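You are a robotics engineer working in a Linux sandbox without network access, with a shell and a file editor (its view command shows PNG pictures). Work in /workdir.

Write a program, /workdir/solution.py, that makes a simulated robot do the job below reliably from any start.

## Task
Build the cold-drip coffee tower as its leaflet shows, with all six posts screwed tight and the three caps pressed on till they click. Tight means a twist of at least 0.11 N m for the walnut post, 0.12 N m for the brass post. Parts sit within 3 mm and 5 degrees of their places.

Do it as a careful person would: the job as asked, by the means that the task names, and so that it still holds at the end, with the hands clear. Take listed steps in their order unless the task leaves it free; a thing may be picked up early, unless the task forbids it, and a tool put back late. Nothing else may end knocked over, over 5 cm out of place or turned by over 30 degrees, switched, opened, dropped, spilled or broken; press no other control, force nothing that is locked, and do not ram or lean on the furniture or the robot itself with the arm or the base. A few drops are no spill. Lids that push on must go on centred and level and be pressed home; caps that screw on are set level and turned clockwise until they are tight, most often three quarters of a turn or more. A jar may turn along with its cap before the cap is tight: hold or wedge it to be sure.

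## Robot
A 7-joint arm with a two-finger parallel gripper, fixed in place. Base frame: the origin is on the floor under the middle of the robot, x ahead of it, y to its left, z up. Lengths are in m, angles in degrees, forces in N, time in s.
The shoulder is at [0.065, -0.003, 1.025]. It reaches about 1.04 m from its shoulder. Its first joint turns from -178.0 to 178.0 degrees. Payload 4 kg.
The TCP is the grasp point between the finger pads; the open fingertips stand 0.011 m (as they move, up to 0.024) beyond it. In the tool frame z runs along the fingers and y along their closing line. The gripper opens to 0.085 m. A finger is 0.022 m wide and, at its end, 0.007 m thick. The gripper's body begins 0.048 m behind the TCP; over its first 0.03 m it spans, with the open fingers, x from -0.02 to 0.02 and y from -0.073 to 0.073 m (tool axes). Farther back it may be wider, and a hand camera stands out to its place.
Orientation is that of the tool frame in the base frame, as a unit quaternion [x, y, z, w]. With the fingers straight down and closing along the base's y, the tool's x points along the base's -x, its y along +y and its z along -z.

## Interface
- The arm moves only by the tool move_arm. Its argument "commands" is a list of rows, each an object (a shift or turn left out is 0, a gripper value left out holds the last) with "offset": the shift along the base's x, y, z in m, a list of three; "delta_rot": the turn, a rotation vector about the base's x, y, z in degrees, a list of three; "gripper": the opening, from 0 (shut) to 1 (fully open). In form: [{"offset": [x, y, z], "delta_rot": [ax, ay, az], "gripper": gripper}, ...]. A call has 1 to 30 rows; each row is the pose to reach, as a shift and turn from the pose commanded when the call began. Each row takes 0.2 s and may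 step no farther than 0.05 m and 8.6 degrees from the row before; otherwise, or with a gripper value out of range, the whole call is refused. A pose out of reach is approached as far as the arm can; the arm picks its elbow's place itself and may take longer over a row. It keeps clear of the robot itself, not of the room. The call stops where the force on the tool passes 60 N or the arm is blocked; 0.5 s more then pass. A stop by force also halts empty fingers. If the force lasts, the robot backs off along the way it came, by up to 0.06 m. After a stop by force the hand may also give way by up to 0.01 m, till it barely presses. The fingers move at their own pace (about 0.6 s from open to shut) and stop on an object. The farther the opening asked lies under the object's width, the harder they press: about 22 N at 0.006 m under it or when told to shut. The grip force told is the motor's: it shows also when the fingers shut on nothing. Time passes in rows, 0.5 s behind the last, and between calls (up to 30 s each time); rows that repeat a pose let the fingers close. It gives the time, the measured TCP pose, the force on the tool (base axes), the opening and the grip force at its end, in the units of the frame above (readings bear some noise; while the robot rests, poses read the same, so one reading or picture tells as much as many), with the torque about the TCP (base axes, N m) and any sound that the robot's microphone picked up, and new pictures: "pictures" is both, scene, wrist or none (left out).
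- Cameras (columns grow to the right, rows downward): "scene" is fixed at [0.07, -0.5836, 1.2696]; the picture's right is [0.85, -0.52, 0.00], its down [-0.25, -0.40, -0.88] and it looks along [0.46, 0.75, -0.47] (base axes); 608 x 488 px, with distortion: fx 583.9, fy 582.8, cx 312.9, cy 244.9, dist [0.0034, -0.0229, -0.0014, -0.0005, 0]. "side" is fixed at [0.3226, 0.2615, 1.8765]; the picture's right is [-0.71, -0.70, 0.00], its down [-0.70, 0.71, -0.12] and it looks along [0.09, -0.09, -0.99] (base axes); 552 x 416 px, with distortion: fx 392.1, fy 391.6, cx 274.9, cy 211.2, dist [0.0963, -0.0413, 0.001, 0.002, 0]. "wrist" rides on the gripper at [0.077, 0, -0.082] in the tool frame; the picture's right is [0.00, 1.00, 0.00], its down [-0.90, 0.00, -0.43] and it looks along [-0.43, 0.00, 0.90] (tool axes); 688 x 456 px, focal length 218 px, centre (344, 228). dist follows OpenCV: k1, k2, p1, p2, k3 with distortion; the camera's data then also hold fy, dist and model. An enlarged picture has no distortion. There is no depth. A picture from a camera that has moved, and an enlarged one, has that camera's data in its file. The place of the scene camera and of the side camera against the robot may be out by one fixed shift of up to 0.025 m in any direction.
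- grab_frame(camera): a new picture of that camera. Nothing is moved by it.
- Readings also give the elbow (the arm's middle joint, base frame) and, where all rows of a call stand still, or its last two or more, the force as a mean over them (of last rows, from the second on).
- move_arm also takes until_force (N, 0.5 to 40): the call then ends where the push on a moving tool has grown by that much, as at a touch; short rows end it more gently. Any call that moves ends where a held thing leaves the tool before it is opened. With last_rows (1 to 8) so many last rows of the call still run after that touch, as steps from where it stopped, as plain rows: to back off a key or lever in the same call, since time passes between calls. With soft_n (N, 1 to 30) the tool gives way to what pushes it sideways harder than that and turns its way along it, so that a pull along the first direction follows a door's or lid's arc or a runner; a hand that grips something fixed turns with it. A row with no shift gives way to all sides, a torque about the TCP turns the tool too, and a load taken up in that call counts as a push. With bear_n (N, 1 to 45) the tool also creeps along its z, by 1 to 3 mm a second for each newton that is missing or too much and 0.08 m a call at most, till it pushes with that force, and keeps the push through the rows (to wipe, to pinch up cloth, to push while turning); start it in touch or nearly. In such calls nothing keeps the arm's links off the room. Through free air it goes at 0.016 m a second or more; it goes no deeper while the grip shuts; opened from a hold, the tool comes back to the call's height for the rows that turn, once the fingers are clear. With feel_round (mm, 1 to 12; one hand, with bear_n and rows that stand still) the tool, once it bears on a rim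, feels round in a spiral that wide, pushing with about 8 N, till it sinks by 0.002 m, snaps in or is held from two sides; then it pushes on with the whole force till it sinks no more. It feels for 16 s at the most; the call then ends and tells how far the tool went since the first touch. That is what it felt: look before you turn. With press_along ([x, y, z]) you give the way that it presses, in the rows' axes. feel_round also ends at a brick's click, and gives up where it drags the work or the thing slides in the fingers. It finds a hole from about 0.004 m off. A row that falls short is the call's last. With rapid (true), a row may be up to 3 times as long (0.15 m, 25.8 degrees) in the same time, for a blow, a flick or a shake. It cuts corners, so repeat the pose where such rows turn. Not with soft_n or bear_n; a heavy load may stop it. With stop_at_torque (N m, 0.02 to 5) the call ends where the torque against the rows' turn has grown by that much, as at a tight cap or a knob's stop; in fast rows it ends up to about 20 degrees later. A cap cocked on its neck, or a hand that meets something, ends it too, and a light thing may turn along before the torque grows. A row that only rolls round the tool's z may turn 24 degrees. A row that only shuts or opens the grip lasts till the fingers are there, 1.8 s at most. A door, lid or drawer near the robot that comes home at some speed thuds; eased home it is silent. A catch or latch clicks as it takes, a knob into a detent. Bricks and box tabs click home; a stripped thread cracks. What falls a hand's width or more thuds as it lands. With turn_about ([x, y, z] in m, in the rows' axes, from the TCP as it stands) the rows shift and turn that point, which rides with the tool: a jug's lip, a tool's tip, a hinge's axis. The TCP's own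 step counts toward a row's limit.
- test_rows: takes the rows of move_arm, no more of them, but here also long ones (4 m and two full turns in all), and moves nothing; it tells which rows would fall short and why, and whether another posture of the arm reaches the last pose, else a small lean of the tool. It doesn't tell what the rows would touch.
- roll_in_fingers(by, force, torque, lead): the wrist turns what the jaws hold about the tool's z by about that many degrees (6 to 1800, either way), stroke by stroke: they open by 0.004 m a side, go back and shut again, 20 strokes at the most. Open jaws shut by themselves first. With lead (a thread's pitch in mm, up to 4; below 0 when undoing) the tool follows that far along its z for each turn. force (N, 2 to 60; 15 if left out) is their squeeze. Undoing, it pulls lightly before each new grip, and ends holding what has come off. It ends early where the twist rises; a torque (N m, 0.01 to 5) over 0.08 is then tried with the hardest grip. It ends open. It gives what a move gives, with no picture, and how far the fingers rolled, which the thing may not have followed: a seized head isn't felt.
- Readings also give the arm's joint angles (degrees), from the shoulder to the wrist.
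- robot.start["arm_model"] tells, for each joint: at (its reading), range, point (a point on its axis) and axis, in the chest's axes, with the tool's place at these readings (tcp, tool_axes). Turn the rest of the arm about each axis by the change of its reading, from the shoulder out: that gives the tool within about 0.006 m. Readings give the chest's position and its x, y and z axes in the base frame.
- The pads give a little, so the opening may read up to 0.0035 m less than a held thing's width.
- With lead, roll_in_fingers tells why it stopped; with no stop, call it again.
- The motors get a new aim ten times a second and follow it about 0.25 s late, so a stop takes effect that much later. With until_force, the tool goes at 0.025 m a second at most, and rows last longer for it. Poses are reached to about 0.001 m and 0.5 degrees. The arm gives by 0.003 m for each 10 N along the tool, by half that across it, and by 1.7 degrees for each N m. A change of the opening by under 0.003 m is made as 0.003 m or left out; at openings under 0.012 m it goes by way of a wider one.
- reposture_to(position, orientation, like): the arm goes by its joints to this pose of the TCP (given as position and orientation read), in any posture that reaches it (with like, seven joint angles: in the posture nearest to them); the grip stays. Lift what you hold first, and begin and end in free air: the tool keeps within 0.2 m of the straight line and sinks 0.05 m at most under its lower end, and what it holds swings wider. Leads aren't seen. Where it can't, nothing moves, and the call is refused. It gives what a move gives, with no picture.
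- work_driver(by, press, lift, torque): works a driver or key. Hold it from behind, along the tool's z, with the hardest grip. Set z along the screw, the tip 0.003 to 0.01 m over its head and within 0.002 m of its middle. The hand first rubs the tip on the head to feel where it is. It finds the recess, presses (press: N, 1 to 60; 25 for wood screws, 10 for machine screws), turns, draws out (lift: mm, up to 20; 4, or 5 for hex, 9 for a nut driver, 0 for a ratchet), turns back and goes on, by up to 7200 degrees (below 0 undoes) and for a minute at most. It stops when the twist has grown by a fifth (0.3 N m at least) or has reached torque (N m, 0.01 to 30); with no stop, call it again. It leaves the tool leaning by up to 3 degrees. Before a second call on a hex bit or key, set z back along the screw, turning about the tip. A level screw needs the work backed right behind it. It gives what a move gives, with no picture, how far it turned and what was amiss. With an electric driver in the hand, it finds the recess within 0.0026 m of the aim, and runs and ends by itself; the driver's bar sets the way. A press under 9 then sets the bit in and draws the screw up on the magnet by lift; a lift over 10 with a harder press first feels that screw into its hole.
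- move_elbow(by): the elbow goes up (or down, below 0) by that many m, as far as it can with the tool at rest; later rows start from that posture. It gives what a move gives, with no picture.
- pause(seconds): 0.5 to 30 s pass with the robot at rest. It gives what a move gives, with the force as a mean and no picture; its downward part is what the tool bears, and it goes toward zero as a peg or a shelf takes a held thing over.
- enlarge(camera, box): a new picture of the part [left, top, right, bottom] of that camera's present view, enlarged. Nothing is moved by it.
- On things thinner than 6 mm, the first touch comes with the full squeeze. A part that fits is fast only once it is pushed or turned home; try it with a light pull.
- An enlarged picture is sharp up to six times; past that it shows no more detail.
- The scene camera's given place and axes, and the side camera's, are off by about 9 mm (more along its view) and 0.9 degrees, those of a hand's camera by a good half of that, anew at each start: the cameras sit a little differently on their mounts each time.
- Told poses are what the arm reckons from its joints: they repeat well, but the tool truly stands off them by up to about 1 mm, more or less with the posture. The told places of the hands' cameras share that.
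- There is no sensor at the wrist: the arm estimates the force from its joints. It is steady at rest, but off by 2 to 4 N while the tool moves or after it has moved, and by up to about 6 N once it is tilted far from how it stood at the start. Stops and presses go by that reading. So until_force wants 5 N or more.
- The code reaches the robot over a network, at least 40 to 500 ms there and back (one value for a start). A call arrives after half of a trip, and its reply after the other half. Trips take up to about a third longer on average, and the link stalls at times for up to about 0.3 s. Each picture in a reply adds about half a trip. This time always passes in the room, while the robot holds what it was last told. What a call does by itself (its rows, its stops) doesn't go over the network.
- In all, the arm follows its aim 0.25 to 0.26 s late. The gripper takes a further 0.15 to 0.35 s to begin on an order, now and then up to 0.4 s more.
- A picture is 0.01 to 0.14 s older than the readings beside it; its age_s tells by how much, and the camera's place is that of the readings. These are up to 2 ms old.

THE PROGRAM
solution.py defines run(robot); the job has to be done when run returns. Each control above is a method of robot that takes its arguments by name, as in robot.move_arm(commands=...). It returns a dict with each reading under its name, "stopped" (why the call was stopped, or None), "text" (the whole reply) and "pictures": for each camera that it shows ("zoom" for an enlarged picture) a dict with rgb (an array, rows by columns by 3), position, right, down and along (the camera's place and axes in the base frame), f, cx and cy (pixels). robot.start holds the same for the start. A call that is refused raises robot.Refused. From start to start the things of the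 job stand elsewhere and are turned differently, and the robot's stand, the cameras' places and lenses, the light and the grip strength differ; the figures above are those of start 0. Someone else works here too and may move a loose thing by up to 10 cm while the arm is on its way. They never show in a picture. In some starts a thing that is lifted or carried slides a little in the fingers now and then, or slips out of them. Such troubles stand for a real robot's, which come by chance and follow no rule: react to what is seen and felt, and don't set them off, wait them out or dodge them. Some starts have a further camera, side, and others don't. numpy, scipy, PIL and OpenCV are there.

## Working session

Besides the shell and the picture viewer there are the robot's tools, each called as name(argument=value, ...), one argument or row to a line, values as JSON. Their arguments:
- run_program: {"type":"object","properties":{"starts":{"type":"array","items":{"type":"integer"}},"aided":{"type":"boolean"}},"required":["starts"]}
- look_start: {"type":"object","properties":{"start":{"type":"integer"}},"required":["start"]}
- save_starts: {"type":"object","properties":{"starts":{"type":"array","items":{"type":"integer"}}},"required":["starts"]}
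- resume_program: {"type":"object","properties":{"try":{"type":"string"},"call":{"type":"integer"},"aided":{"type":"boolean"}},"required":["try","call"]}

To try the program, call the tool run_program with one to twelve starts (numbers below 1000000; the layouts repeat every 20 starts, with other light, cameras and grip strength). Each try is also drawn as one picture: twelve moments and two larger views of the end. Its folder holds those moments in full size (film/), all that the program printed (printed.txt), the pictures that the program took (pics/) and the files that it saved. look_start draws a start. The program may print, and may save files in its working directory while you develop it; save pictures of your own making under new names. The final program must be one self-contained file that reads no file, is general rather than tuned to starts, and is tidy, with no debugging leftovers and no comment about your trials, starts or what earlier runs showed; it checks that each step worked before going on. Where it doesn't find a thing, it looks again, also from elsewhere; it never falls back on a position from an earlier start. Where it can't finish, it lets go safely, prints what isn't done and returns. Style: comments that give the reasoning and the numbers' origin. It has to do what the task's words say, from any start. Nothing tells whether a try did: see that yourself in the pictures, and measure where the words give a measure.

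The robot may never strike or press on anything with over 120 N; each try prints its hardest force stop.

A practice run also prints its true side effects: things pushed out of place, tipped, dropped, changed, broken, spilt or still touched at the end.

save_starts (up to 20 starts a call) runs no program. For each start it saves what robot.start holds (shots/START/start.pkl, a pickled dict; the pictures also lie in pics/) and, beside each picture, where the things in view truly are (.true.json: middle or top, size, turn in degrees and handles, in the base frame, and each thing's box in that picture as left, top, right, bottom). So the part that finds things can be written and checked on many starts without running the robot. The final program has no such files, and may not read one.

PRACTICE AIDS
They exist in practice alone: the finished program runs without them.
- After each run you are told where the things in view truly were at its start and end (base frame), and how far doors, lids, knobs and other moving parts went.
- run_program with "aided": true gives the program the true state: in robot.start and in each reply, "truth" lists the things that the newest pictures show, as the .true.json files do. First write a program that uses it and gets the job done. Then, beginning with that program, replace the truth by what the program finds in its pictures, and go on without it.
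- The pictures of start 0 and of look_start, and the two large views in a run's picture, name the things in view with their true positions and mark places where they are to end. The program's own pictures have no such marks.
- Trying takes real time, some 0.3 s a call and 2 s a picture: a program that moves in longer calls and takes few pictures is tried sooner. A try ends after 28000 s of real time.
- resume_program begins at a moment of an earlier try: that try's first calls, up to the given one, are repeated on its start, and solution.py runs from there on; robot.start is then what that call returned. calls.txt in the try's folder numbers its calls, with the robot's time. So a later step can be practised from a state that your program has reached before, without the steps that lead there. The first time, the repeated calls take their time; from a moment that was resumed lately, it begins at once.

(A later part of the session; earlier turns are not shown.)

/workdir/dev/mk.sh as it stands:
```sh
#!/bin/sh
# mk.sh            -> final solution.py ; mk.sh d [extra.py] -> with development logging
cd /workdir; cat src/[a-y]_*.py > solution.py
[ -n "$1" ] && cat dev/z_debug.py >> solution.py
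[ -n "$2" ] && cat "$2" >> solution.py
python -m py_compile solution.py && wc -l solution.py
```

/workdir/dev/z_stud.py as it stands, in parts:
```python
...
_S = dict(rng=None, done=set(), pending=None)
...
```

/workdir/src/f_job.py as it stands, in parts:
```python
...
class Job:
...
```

run_program(
  starts=[100,103,117,118],
  aided=true,
)

```text
start 100: the program crashed; ended at 135 s after 40 calls; force stops 0; side effects: drip high2 is still touched; picture: runs/022_start100/film.png
truly, at the start (base frame, m): tower base middle [0.52, 0.2, 0.767], turned -90.0 degrees; ring shelf middle [0.468, 0.01, 0.771], turned -90.0 degrees; ring shelf middle [0.64, 0.01, 0.771], turned -90.0 degrees; blue-banded beaker middle [0.521, 0.634, 0.785], turned 168.0 degrees; beaker lid middle [0.44, -0.113, 0.766], turned -90.0 degrees; steel filter cup middle [0.585, 0.345, 0.793], turned -90.0 degrees; drip screen middle [0.53, -0.113, 0.799], turned -90.0 degrees; amber water jar middle [0.585, 0.42, 0.805], turned -90.0 degrees; jar lid middle [0.397, -0.201, 0.766], turned -18.0 degrees; walnut post middle [0.415, 0.515, 0.823], turned -90.0 degrees; brass post middle [0.48, 0.515, 0.819], turned -90.0 degrees; post cap middle [0.672, 0.278, 0.76], turned -72.0 degrees; walnut post middle [0.415, 0.455, 0.823], turned -90.0 degrees; brass post middle [0.48, 0.455, 0.819], turned -90.0 degrees; post cap middle [0.505, 0.356, 0.768], turned -28.0 degrees; walnut post middle [0.415, 0.395, 0.823], turned -90.0 degrees
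truly, at the end (base frame, m): tower base middle [0.52, 0.2, 0.767], turned -90.0 degrees; ring shelf middle [0.468, 0.01, 0.771], turned -90.0 degrees; ring shelf middle [0.64, 0.01, 0.771], turned -90.0 degrees; blue-banded beaker middle [0.521, 0.634, 0.785], turned 168.0 degrees; beaker lid middle [0.44, -0.113, 0.766], turned -90.0 degrees; steel filter cup middle [0.585, 0.345, 0.793], turned -90.0 degrees; drip screen middle [0.53, -0.113, 0.799], turned -90.0 degrees; amber water jar middle [0.585, 0.42, 0.805], turned -90.0 degrees; jar lid middle [0.397, -0.201, 0.766], turned -18.0 degrees; walnut post middle [0.415, 0.515, 0.823], turned -90.0 degrees; brass post middle [0.48, 0.515, 0.819], turned -90.0 degrees; post cap middle [0.672, 0.278, 0.76], turned -72.0 degrees; walnut post middle [0.415, 0.455, 0.823], turned -90.0 degrees; brass post middle [0.48, 0.455, 0.819], turned -90.0 degrees; post cap middle [0.505, 0.356, 0.768], turned -28.0 degrees; walnut post middle [0.415, 0.395, 0.823], turned -90.0 degrees
~~~~~~~~^^^^^^^^^^^^^^^^^^^^^^^^^^^^^^^^^^^^^^^^^^^^^^^^^^^^
  File "solution.py", line 1888, in persist
    return action(attempt > 0)
  File "solution.py", line 1860, in step
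    part = seated[0] if seated else self.bring(seat, closely)
                                    ~~~~~~~~~~^^^^^^^^^^^^^^^
  File "solution.py", line 1779, in bring
    return self.transfer(thing, plan)
           ~~~~~~~~~~~~~^^^^^^^^^^^^^
  File "solution.py", line 1964, in g
    r = f(self, *a); return r
  File "solution.py", line 1724, in transfer
    self.lower(seat, final_roll)
    ~~~~~~~~~~^^^^^^^^^^^^^^^^^^
  File "solution.py", line 1964, in g
    r = f(self, *a); return r
  File "solution.py", line 1698, in lower
    self.check_hold(seat)
    ~~~~~~~~~~~~~~~^^^^^^
  File "solution.py", line 1962, in g
    b = before(self, *a); r = None
TypeError: <lambda>() takes 1 positional argument but 2 were given

Traceback (most recent call last):
  File "solution.py", line 2038, in run
    _run2(robot); raise RuntimeError('short test over')
                  ^^^^^^^^^^^^^^^^^^^^^^^^^^^^^^^^^^^^^
RuntimeError: short test over

start 103: the program crashed; ended at 136 s after 41 calls; force stops 0; side effects: drip high2 is still touched; picture: runs/022_start103/film.png
truly, at the start (base frame, m): tower base middle [0.62, 0.2, 0.767], turned -90.0 degrees; ring shelf middle [0.568, 0.01, 0.771], turned -90.0 degrees; ring shelf middle [0.74, 0.01, 0.771], turned -90.0 degrees; blue-banded beaker middle [0.685, 0.505, 0.793], turned -90.0 degrees; beaker lid middle [0.54, -0.113, 0.766], turned -90.0 degrees; steel filter cup middle [0.685, 0.345, 0.793], turned -90.0 degrees; drip screen middle [0.63, -0.113, 0.799], turned -90.0 degrees; amber water jar middle [0.685, 0.42, 0.805], turned -90.0 degrees; jar lid middle [0.725, -0.113, 0.774], turned -90.0 degrees; walnut post middle [0.515, 0.515, 0.823], turned -90.0 degrees; brass post middle [0.58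, 0.515, 0.819], turned -90.0 degrees; post cap middle [0.491, 0.315, 0.768], turned 106.0 degrees; walnut post middle [0.515, 0.455, 0.823], turned -90.0 degrees; brass post middle [0.58, 0.455, 0.819], turned -90.0 degrees; post cap middle [0.569, 0.327, 0.768], turned 119.0 degrees; walnut post middle [0.515, 0.395, 0.823], turned -90.0 degrees
truly, at the end (base frame, m): tower base middle [0.62, 0.2, 0.767], turned -90.0 degrees; ring shelf middle [0.568, 0.01, 0.771], turned -90.0 degrees; ring shelf middle [0.74, 0.01, 0.771], turned -90.0 degrees; blue-banded beaker middle [0.685, 0.505, 0.793], turned -90.0 degrees; beaker lid middle [0.54, -0.113, 0.766], turned -90.0 degrees; steel filter cup middle [0.685, 0.345, 0.793], turned -90.0 degrees; drip screen middle [0.63, -0.113, 0.799], turned -90.0 degrees; amber water jar middle [0.685, 0.42, 0.805], turned -90.0 degrees; jar lid middle [0.725, -0.113, 0.774], turned -90.0 degrees; walnut post middle [0.515, 0.515, 0.823], turned -90.0 degrees; brass post middle [0.58, 0.515, 0.819], turned -90.0 degrees; post cap middle [0.491, 0.315, 0.768], turned 106.0 degrees; walnut post middle [0.515, 0.455, 0.823], turned -90.0 degrees; brass post middle [0.58, 0.455, 0.819], turned -90.0 degrees; post cap middle [0.569, 0.327, 0.768], turned 120.0 degrees; walnut post middle [0.515, 0.395, 0.823], turned -90.0 degrees
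~~~~~~~~^^^^^^^^^^^^^^^^^^^^^^^^^^^^^^^^^^^^^^^^^^^^^^^^^^^^
  File "solution.py", line 1888, in persist
    return action(attempt > 0)
  File "solution.py", line 1860, in step
    part = seated[0] if seated else self.bring(seat, closely)
                                    ~~~~~~~~~~^^^^^^^^^^^^^^^
  File "solution.py", line 1779, in bring
    return self.transfer(thing, plan)
           ~~~~~~~~~~~~~^^^^^^^^^^^^^
  File "solution.py", line 1964, in g
    r = f(self, *a); return r
  File "solution.py", line 1724, in transfer
    self.lower(seat, final_roll)
    ~~~~~~~~~~^^^^^^^^^^^^^^^^^^
  File "solution.py", line 1964, in g
    r = f(self, *a); return r
  File "solution.py", line 1698, in lower
    self.check_hold(seat)
    ~~~~~~~~~~~~~~~^^^^^^
  File "solution.py", line 1962, in g
    b = before(self, *a); r = None
TypeError: <lambda>() takes 1 positional argument but 2 were given

Traceback (most recent call last):
  File "solution.py", line 2038, in run
    _run2(robot); raise RuntimeError('short test over')
                  ^^^^^^^^^^^^^^^^^^^^^^^^^^^^^^^^^^^^^
RuntimeError: short test over

start 117: the program crashed; ended at 192 s after 50 calls; force stops 0; side effects: drip high2 is still touched; picture: runs/022_start117/film.png
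truly, at the start (base frame, m): tower base middle [0.62, 0.15, 0.767], turned -90.0 degrees; ring shelf middle [0.568, -0.04, 0.771], turned -90.0 degrees; ring shelf middle [0.74, -0.04, 0.771], turned -90.0 degrees; blue-banded beaker middle [0.619, 0.554, 0.785], turned -3.0 degrees; beaker lid middle [0.54, -0.163, 0.766], turned -90.0 degrees; steel filter cup middle [0.685, 0.295, 0.793], turned -90.0 degrees; drip screen middle [0.63, -0.163, 0.799], turned -90.0 degrees; amber water jar middle [0.685, 0.37, 0.805], turned -90.0 degrees; jar lid middle [0.509, -0.253, 0.766], turned 75.0 degrees; walnut post middle [0.515, 0.465, 0.823], turned -90.0 degrees; brass post middle [0.58, 0.465, 0.819], turned -90.0 degrees; post cap middle [0.504, 0.085, 0.76], turned 10.0 degrees; walnut post middle [0.515, 0.405, 0.823], turned -90.0 degrees; brass post middle [0.58, 0.405, 0.819], turned -90.0 degrees; post cap middle [0.565, 0.29, 0.768], turned 0.0 degrees; walnut post middle [0.515, 0.345, 0.823], turned -90.0 degrees
truly, at the end (base frame, m): tower base middle [0.62, 0.15, 0.767], turned -90.0 degrees; ring shelf middle [0.568, -0.04, 0.771], turned -90.0 degrees; ring shelf middle [0.74, -0.04, 0.771], turned -90.0 degrees; blue-banded beaker middle [0.619, 0.554, 0.785], turned -3.0 degrees; beaker lid middle [0.54, -0.163, 0.766], turned -90.0 degrees; steel filter cup middle [0.685, 0.295, 0.793], turned -90.0 degrees; drip screen middle [0.63, -0.163, 0.799], turned -90.0 degrees; amber water jar middle [0.685, 0.37, 0.805], turned -90.0 degrees; jar lid middle [0.509, -0.253, 0.766], turned 75.0 degrees; walnut post middle [0.515, 0.465, 0.823], turned -90.0 degrees; brass post middle [0.58, 0.465, 0.819], turned -90.0 degrees; post cap middle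 [0.504, 0.085, 0.76], turned 10.0 degrees; walnut post middle [0.515, 0.405, 0.823], turned -90.0 degrees; brass post middle [0.58, 0.405, 0.819], turned -90.0 degrees; post cap middle [0.565, 0.29, 0.768], turned 0.0 degrees; walnut post middle [0.515, 0.345, 0.823], turned -90.0 degrees
~~~~~~~~^^^^^^^^^^^^^^^^^^^^^^^^^^^^^^^^^^^^^^^^^^^^^^^^^^^^
  File "solution.py", line 1888, in persist
    return action(attempt > 0)
  File "solution.py", line 1860, in step
    part = seated[0] if seated else self.bring(seat, closely)
                                    ~~~~~~~~~~^^^^^^^^^^^^^^^
  File "solution.py", line 1779, in bring
    return self.transfer(thing, plan)
           ~~~~~~~~~~~~~^^^^^^^^^^^^^
  File "solution.py", line 1964, in g
    r = f(self, *a); return r
  File "solution.py", line 1724, in transfer
    self.lower(seat, final_roll)
    ~~~~~~~~~~^^^^^^^^^^^^^^^^^^
  File "solution.py", line 1964, in g
    r = f(self, *a); return r
  File "solution.py", line 1698, in lower
    self.check_hold(seat)
    ~~~~~~~~~~~~~~~^^^^^^
  File "solution.py", line 1962, in g
    b = before(self, *a); r = None
TypeError: <lambda>() takes 1 positional argument but 2 were given

Traceback (most recent call last):
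  File "solution.py", line 2038, in run
    _run2(robot); raise RuntimeError('short test over')
                  ^^^^^^^^^^^^^^^^^^^^^^^^^^^^^^^^^^^^^
RuntimeError: short test over

start 118: the program crashed; ended at 136 s after 41 calls; force stops 0; side effects: drip high2 is still touched; picture: runs/022_start118/film.png
truly, at the start (base frame, m): tower base middle [0.52, 0.15, 0.767], turned -90.0 degrees; ring shelf middle [0.468, -0.04, 0.771], turned -90.0 degrees; ring shelf middle [0.64, -0.04, 0.771], turned -90.0 degrees; blue-banded beaker middle [0.634, 0.576, 0.785], turned -140.0 degrees; beaker lid middle [0.44, -0.163, 0.766], turned -90.0 degrees; steel filter cup middle [0.585, 0.295, 0.793], turned -90.0 degrees; drip screen middle [0.53, -0.163, 0.799], turned -90.0 degrees; amber water jar middle [0.585, 0.37, 0.805], turned -90.0 degrees; jar lid middle [0.625, -0.163, 0.774], turned -90.0 degrees; walnut post middle [0.415, 0.465, 0.823], turned -90.0 degrees; brass post middle [0.48, 0.465, 0.819], turned -90.0 degrees; post cap middle [0.7, 0.327, 0.76], turned 90.0 degrees; walnut post middle [0.415, 0.405, 0.823], turned -90.0 degrees; brass post middle [0.48, 0.405, 0.819], turned -90.0 degrees; post cap middle [0.465, 0.29, 0.768], turned 0.0 degrees; walnut post middle [0.415, 0.345, 0.823], turned -90.0 degrees
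truly, at the end (base frame, m): tower base middle [0.52, 0.15, 0.767], turned -90.0 degrees; ring shelf middle [0.468, -0.04, 0.771], turned -90.0 degrees; ring shelf middle [0.64, -0.04, 0.771], turned -90.0 degrees; blue-banded beaker middle [0.634, 0.576, 0.785], turned -140.0 degrees; beaker lid middle [0.44, -0.163, 0.766], turned -90.0 degrees; steel filter cup middle [0.585, 0.295, 0.793], turned -90.0 degrees; drip screen middle [0.53, -0.163, 0.799], turned -90.0 degrees; amber water jar middle [0.585, 0.37, 0.805], turned -90.0 degrees; jar lid middle [0.625, -0.163, 0.774], turned -90.0 degrees; walnut post middle [0.415, 0.465, 0.823], turned -90.0 degrees; brass post middle [0.48, 0.465, 0.819], turned -90.0 degrees; post cap middle [0.7, 0.327, 0.76], turned 90.0 degrees; walnut post middle [0.415, 0.405, 0.823], turned -90.0 degrees; brass post middle [0.48, 0.405, 0.819], turned -90.0 degrees; post cap middle [0.465, 0.29, 0.768], turned 0.0 degrees; walnut post middle [0.415, 0.345, 0.823], turned -90.0 degrees
~~~~~~~~^^^^^^^^^^^^^^^^^^^^^^^^^^^^^^^^^^^^^^^^^^^^^^^^^^^^
  File "solution.py", line 1888, in persist
    return action(attempt > 0)
  File "solution.py", line 1860, in step
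    part = seated[0] if seated else self.bring(seat, closely)
                                    ~~~~~~~~~~^^^^^^^^^^^^^^^
  File "solution.py", line 1779, in bring
    return self.transfer(thing, plan)
           ~~~~~~~~~~~~~^^^^^^^^^^^^^
  File "solution.py", line 1964, in g
    r = f(self, *a); return r
  File "solution.py", line 1724, in transfer
    self.lower(seat, final_roll)
    ~~~~~~~~~~^^^^^^^^^^^^^^^^^^
  File "solution.py", line 1964, in g
    r = f(self, *a); return r
  File "solution.py", line 1698, in lower
    self.check_hold(seat)
    ~~~~~~~~~~~~~~~^^^^^^
  File "solution.py", line 1962, in g
    b = before(self, *a); r = None
TypeError: <lambda>() takes 1 positional argument but 2 were given

Traceback (most recent call last):
  File "solution.py", line 2038, in run
    _run2(robot); raise RuntimeError('short test over')
                  ^^^^^^^^^^^^^^^^^^^^^^^^^^^^^^^^^^^^^
RuntimeError: short test over
```

```bash
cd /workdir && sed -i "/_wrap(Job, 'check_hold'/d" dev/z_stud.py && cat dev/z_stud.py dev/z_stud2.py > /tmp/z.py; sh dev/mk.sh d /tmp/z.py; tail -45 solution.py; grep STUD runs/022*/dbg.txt
```

```text
2037 solution.py
    except Exception: _log(_tb.format_exc()); _bi.print(_tb.format_exc()[-900:])
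    _flush(); _pk.dump(_V, open('views.pkl', 'wb'))

# ============ development: brass posts re-gripped by their studs (not part of the final program)
_S = dict(rng=None, done=set(), pending=None)
_pick = Job.pick
def _pk2(self, thing, held):
    S, arm = _S, self.arm
    if S['rng'] is None: S['rng'] = np.random.default_rng(int(arm.wide['rgb'].sum()) % 100000)
    _pick(self, thing, held)
    natural = False
    if natural or thing.shape is not BRASS_POST or self.done in S['done'] or thing.tilt > 3: return
    S['done'].add(self.done)
    slide = S['rng'].uniform(30, 40) * MM; believed = self.held
    down = Pose.putting(believed, thing)
    arm.touch(straight(arm.aim, down, 3 * MM), 8); arm.grip(GRIPS[BRASS_POST].opening)
    arm.glide([down.shifted(UP * slide)] * 2); arm.grip(GRIPS[BRASS_POST].width - 12 * MM)
    true = arm.pose.holding(thing); true.foot[1] = believed.foot[1]
    arm.glide(straight(arm.aim, arm.aim.shifted(15 * MM * UP), 5 * MM))
    early = S['rng'].random() < 0.3
    _log('STUD slide', round(slide * 1e3, 1), 'early' if early else 'late', 'true foot', true.foot * 1e3, 'w', arm.opening * 1e3)
    S['pending'] = None if early else (true, slide)
Job.pick = _pk2
_travel = Job.travel
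def _tr(self, pose, opening=None):
    if not (_S['pending'] and self.held): return _travel(self, pose, opening)
    (true, slide), believed, _S['pending'] = _S['pending'], self.held, None
    self.held = true
    try: _travel(self, pose.shifted(UP * slide).within_reach())
    finally: self.held = believed
    self.arm.glide([pose])
Job.travel = _tr
_wrap(Job, 'sight', lambda s, b, r, seat: s.held and s.held.shape is BRASS_POST and _log('HELD foot', s.held.foot * 1e3))
_wrap(Job, 'set_down', lambda s, b, r, seat, home: _log('POKE', seat.shape.name, r))
LEAFLET[:] = [(BRASS_POST, BASE, 22, 12, 4)] * 2 + LEAFLET
def _build(self):
    self.persist(lambda _: (self.calibrate(), self.survey()), lambda: None)
    for number in range(1):
        self.persist(functools.partial(self.step, number), self.recover); self.done += 1; print('OK', number)
Job.build = _build
Job.screw = lambda self, post: None
Job.missing = lambda self, shape: max(0, sum(s[0] is shape for s in LEAFLET[2:]) - sum(t.shape is shape for t in self.room.things()))
_run2 = run
def run(robot):
    _run2(robot); raise RuntimeError('short test over')
runs/022_start100/dbg.txt:STUD slide 34.0 early true foot [ -0.9   0.  135.5] w 7.1000000000000005
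runs/022_start103/dbg.txt:STUD slide 38.0 late true foot [  0.5   0.  138.9] w 7.2
runs/022_start117/dbg.txt:STUD slide 39.9 late true foot [ -1.    0.  141.2] w 7.2
runs/022_start118/dbg.txt:STUD slide 36.7 late true foot [ -0.1   0.  137.8] w 7.2
```

```bash
cd /workdir && cat >> dev/z_stud.py <<'E'
_check = Job.check_hold
def _ch(self, seat):
    if not _S['pending']: _check(self, seat)
Job.check_hold = _ch
E
cat dev/z_stud.py dev/z_stud2.py > /tmp/z.py; sh dev/mk.sh d /tmp/z.py
```

```text
2041 solution.py
```

run_program(
  starts=[100,103,117,118],
  aided=true,
)

```text
start 100: the program crashed; ended at 266 s after 89 calls; force stops 0; side effects: none; picture: runs/023_start100/film.png
truly, at the start (base frame, m): tower base middle [0.52, 0.2, 0.767], turned -90.0 degrees; ring shelf middle [0.468, 0.01, 0.771], turned -90.0 degrees; ring shelf middle [0.64, 0.01, 0.771], turned -90.0 degrees; blue-banded beaker middle [0.521, 0.634, 0.785], turned 168.0 degrees; beaker lid middle [0.44, -0.113, 0.766], turned -90.0 degrees; steel filter cup middle [0.585, 0.345, 0.793], turned -90.0 degrees; drip screen middle [0.53, -0.113, 0.799], turned -90.0 degrees; amber water jar middle [0.585, 0.42, 0.805], turned -90.0 degrees; jar lid middle [0.397, -0.201, 0.766], turned -18.0 degrees; walnut post middle [0.415, 0.515, 0.823], turned -90.0 degrees; brass post middle [0.48, 0.515, 0.819], turned -90.0 degrees; post cap middle [0.672, 0.278, 0.76], turned -72.0 degrees; walnut post middle [0.415, 0.455, 0.823], turned -90.0 degrees; brass post middle [0.48, 0.455, 0.819], turned -90.0 degrees; post cap middle [0.505, 0.356, 0.768], turned -28.0 degrees; walnut post middle [0.415, 0.395, 0.823], turned -90.0 degrees
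truly, at the end (base frame, m): tower base middle [0.52, 0.2, 0.767], turned -90.0 degrees; ring shelf middle [0.468, 0.01, 0.771], turned -90.0 degrees; ring shelf middle [0.64, 0.01, 0.771], turned -90.0 degrees; blue-banded beaker middle [0.521, 0.634, 0.785], turned 168.0 degrees; beaker lid middle [0.44, -0.113, 0.766], turned -90.0 degrees; steel filter cup middle [0.585, 0.345, 0.793], turned -90.0 degrees; drip screen middle [0.53, -0.113, 0.799], turned -90.0 degrees; amber water jar middle [0.585, 0.42, 0.805], turned -90.0 degrees; jar lid middle [0.397, -0.201, 0.766], turned -18.0 degrees; walnut post middle [0.415, 0.515, 0.823], turned -90.0 degrees; brass post middle [0.48, 0.515, 0.819], turned -90.0 degrees; post cap middle [0.672, 0.278, 0.76], turned -72.0 degrees; walnut post middle [0.415, 0.455, 0.823], turned -90.0 degrees; brass post middle [0.48, 0.455, 0.819], turned -90.0 degrees; post cap middle [0.505, 0.356, 0.768], turned -28.0 degrees; walnut post middle [0.415, 0.395, 0.823], turned -90.0 degrees
[40 t=135 rt=349]   the brass post has slid down to its stud
[87 t=260 rt=524] OK 0
[87 t=260 rt=524] The tower is built.
Traceback (most recent call last):
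  File "solution.py", line 2041, in run
    _run2(robot); raise RuntimeError('short test over')
                  ^^^^^^^^^^^^^^^^^^^^^^^^^^^^^^^^^^^^^
RuntimeError: short test over

start 103: the program crashed; ended at 269 s after 91 calls; force stops 0; side effects: none; picture: runs/023_start103/film.png
truly, at the start (base frame, m): tower base middle [0.62, 0.2, 0.767], turned -90.0 degrees; ring shelf middle [0.568, 0.01, 0.771], turned -90.0 degrees; ring shelf middle [0.74, 0.01, 0.771], turned -90.0 degrees; blue-banded beaker middle [0.685, 0.505, 0.793], turned -90.0 degrees; beaker lid middle [0.54, -0.113, 0.766], turned -90.0 degrees; steel filter cup middle [0.685, 0.345, 0.793], turned -90.0 degrees; drip screen middle [0.63, -0.113, 0.799], turned -90.0 degrees; amber water jar middle [0.685, 0.42, 0.805], turned -90.0 degrees; jar lid middle [0.725, -0.113, 0.774], turned -90.0 degrees; walnut post middle [0.515, 0.515, 0.823], turned -90.0 degrees; brass post middle [0.58, 0.515, 0.819], turned -90.0 degrees; post cap middle [0.491, 0.315, 0.768], turned 106.0 degrees; walnut post middle [0.515, 0.455, 0.823], turned -90.0 degrees; brass post middle [0.58, 0.455, 0.819], turned -90.0 degrees; post cap middle [0.569, 0.327, 0.768], turned 119.0 degrees; walnut post middle [0.515, 0.395, 0.823], turned -90.0 degrees
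truly, at the end (base frame, m): tower base middle [0.62, 0.2, 0.767], turned -90.0 degrees; ring shelf middle [0.568, 0.01, 0.771], turned -90.0 degrees; ring shelf middle [0.74, 0.01, 0.771], turned -90.0 degrees; blue-banded beaker middle [0.685, 0.505, 0.793], turned -90.0 degrees; beaker lid middle [0.54, -0.113, 0.766], turned -90.0 degrees; steel filter cup middle [0.685, 0.345, 0.793], turned -90.0 degrees; drip screen middle [0.63, -0.113, 0.799], turned -90.0 degrees; amber water jar middle [0.685, 0.42, 0.805], turned -90.0 degrees; jar lid middle [0.725, -0.113, 0.774], turned -90.0 degrees; walnut post middle [0.515, 0.515, 0.823], turned -90.0 degrees; brass post middle [0.58, 0.515, 0.819], turned -90.0 degrees; post cap middle [0.491, 0.315, 0.768], turned 106.0 degrees; walnut post middle [0.515, 0.455, 0.823], turned -90.0 degrees; brass post middle [0.58, 0.455, 0.819], turned -90.0 degrees; post cap middle [0.569, 0.327, 0.768], turned 120.0 degrees; walnut post middle [0.515, 0.395, 0.823], turned -90.0 degrees
[43 t=137 rt=353]   the brass post has slid down to its stud
[89 t=262 rt=525] OK 0
[89 t=262 rt=525] The tower is built.
Traceback (most recent call last):
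  File "solution.py", line 2041, in run
    _run2(robot); raise RuntimeError('short test over')
                  ^^^^^^^^^^^^^^^^^^^^^^^^^^^^^^^^^^^^^
RuntimeError: short test over

start 117: the program crashed; ended at 330 s after 100 calls; force stops 0; side effects: none; picture: runs/023_start117/film.png
truly, at the start (base frame, m): tower base middle [0.62, 0.15, 0.767], turned -90.0 degrees; ring shelf middle [0.568, -0.04, 0.771], turned -90.0 degrees; ring shelf middle [0.74, -0.04, 0.771], turned -90.0 degrees; blue-banded beaker middle [0.619, 0.554, 0.785], turned -3.0 degrees; beaker lid middle [0.54, -0.163, 0.766], turned -90.0 degrees; steel filter cup middle [0.685, 0.295, 0.793], turned -90.0 degrees; drip screen middle [0.63, -0.163, 0.799], turned -90.0 degrees; amber water jar middle [0.685, 0.37, 0.805], turned -90.0 degrees; jar lid middle [0.509, -0.253, 0.766], turned 75.0 degrees; walnut post middle [0.515, 0.465, 0.823], turned -90.0 degrees; brass post middle [0.58, 0.465, 0.819], turned -90.0 degrees; post cap middle [0.504, 0.085, 0.76], turned 10.0 degrees; walnut post middle [0.515, 0.405, 0.823], turned -90.0 degrees; brass post middle [0.58, 0.405, 0.819], turned -90.0 degrees; post cap middle [0.565, 0.29, 0.768], turned 0.0 degrees; walnut post middle [0.515, 0.345, 0.823], turned -90.0 degrees
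truly, at the end (base frame, m): tower base middle [0.62, 0.15, 0.767], turned -90.0 degrees; ring shelf middle [0.568, -0.04, 0.771], turned -90.0 degrees; ring shelf middle [0.74, -0.04, 0.771], turned -90.0 degrees; blue-banded beaker middle [0.619, 0.554, 0.785], turned -3.0 degrees; beaker lid middle [0.54, -0.163, 0.766], turned -90.0 degrees; steel filter cup middle [0.685, 0.295, 0.793], turned -90.0 degrees; drip screen middle [0.63, -0.163, 0.799], turned -90.0 degrees; amber water jar middle [0.685, 0.37, 0.805], turned -90.0 degrees; jar lid middle [0.509, -0.253, 0.766], turned 75.0 degrees; walnut post middle [0.515, 0.465, 0.823], turned -90.0 degrees; brass post middle [0.58, 0.465, 0.819], turned -90.0 degrees; post cap middle [0.504, 0.085, 0.76], turned 10.0 degrees; walnut post middle [0.515, 0.405, 0.823], turned -90.0 degrees; brass post middle [0.58, 0.405, 0.819], turned -90.0 degrees; post cap middle [0.565, 0.29, 0.768], turned 0.0 degrees; walnut post middle [0.515, 0.345, 0.823], turned -90.0 degrees
[52 t=197 rt=722]   the brass post has slid down to its stud
[98 t=323 rt=844] OK 0
[98 t=323 rt=844] The tower is built.
Traceback (most recent call last):
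  File "solution.py", line 2041, in run
    _run2(robot); raise RuntimeError('short test over')
                  ^^^^^^^^^^^^^^^^^^^^^^^^^^^^^^^^^^^^^
RuntimeError: short test over

start 118: the program crashed; ended at 271 s after 93 calls; force stops 0; side effects: none; picture: runs/023_start118/film.png
truly, at the start (base frame, m): tower base middle [0.52, 0.15, 0.767], turned -90.0 degrees; ring shelf middle [0.468, -0.04, 0.771], turned -90.0 degrees; ring shelf middle [0.64, -0.04, 0.771], turned -90.0 degrees; blue-banded beaker middle [0.634, 0.576, 0.785], turned -140.0 degrees; beaker lid middle [0.44, -0.163, 0.766], turned -90.0 degrees; steel filter cup middle [0.585, 0.295, 0.793], turned -90.0 degrees; drip screen middle [0.53, -0.163, 0.799], turned -90.0 degrees; amber water jar middle [0.585, 0.37, 0.805], turned -90.0 degrees; jar lid middle [0.625, -0.163, 0.774], turned -90.0 degrees; walnut post middle [0.415, 0.465, 0.823], turned -90.0 degrees; brass post middle [0.48, 0.465, 0.819], turned -90.0 degrees; post cap middle [0.7, 0.327, 0.76], turned 90.0 degrees; walnut post middle [0.415, 0.405, 0.823], turned -90.0 degrees; brass post middle [0.48, 0.405, 0.819], turned -90.0 degrees; post cap middle [0.465, 0.29, 0.768], turned 0.0 degrees; walnut post middle [0.415, 0.345, 0.823], turned -90.0 degrees
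truly, at the end (base frame, m): tower base middle [0.52, 0.15, 0.767], turned -90.0 degrees; ring shelf middle [0.468, -0.04, 0.771], turned -90.0 degrees; ring shelf middle [0.64, -0.04, 0.771], turned -90.0 degrees; blue-banded beaker middle [0.634, 0.576, 0.785], turned -140.0 degrees; beaker lid middle [0.44, -0.163, 0.766], turned -90.0 degrees; steel filter cup middle [0.585, 0.295, 0.793], turned -90.0 degrees; drip screen middle [0.53, -0.163, 0.799], turned -90.0 degrees; amber water jar middle [0.585, 0.37, 0.805], turned -90.0 degrees; jar lid middle [0.625, -0.163, 0.774], turned -90.0 degrees; walnut post middle [0.415, 0.465, 0.823], turned -90.0 degrees; brass post middle [0.48, 0.465, 0.819], turned -90.0 degrees; post cap middle [0.7, 0.327, 0.76], turned 90.0 degrees; walnut post middle [0.415, 0.405, 0.823], turned -90.0 degrees; brass post middle [0.48, 0.405, 0.819], turned -90.0 degrees; post cap middle [0.465, 0.29, 0.768], turned 0.0 degrees; walnut post middle [0.415, 0.345, 0.823], turned -90.0 degrees
[45 t=142 rt=362]   the brass post has slid down to its stud
[91 t=265 rt=532] OK 0
[91 t=265 rt=532] The tower is built.
Traceback (most recent call last):
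  File "solution.py", line 2041, in run
    _run2(robot); raise RuntimeError('short test over')
                  ^^^^^^^^^^^^^^^^^^^^^^^^^^^^^^^^^^^^^
RuntimeError: short test over
```

```bash
cd /workdir && grep -h -E "STUD|^accept|LOWERED" runs/023*/dbg.txt | cut -c1-120; sh dev/mk.sh && diff /tmp/solution_run019.py solution.py | grep -c '^[<>]'; awk 'length>110' solution.py | wc -l; grep -n -i -E "open\(|pickle|truth|_log|debug" solution.py; cp solution.py /tmp/solution_run024.py; rm -rf /tmp/src_run024; cp -r src /tmp/src_run024
```

```text
STUD slide 34.0 early true foot [ -0.4   0.  135.4] w 7.1000000000000005
LOWERED brass post foot off [-100.8  196.    -6.2] tilt 0.3
LOWERED brass post foot off [ 1.7 -0.2 -7.1] tilt 0.5
LOWERED brass post foot off [ 0.7 -0.6  0.5] tilt 0.2
accept 87 brass post [0.9 0.2 3.3] tilt 0.5 m=0.39
STUD slide 38.0 late true foot [ -0.6   0.  138.9] w 7.2
LOWERED brass post foot off [-0.1 -0.9 -5.7] tilt 0.3
LOWERED brass post foot off [ 1.1 -0.  -5.6] tilt 0.1
LOWERED brass post foot off [ 0.2 -0.7  0.9] tilt 0.2
accept 89 brass post [1.  0.1 3.3] tilt 0.5 m=0.44
STUD slide 39.9 late true foot [ -0.6   0.  140.9] w 7.2
LOWERED brass post foot off [ 0.7  0.4 -4.7] tilt 0.3
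LOWERED brass post foot off [ 1.4 -0.1 -4.8] tilt 0.3
LOWERED brass post foot off [0.7 0.  0.9] tilt 0.1
accept 98 brass post [0.8 0.7 3.3] tilt 0.4 m=0.44
STUD slide 36.7 late true foot [ -0.4   0.  137.3] w 7.2
LOWERED brass post foot off [ 0.5 -0.9 -5. ] tilt 0.4
LOWERED brass post foot off [ 2.6 -1.2 -5.6] tilt 0.6
LOWERED brass post foot off [0.9 0.3 0.4] tilt 0.2
accept 91 brass post [0.9 0.8 3. ] tilt 0.5 m=0.41
1922 solution.py
20
0
```

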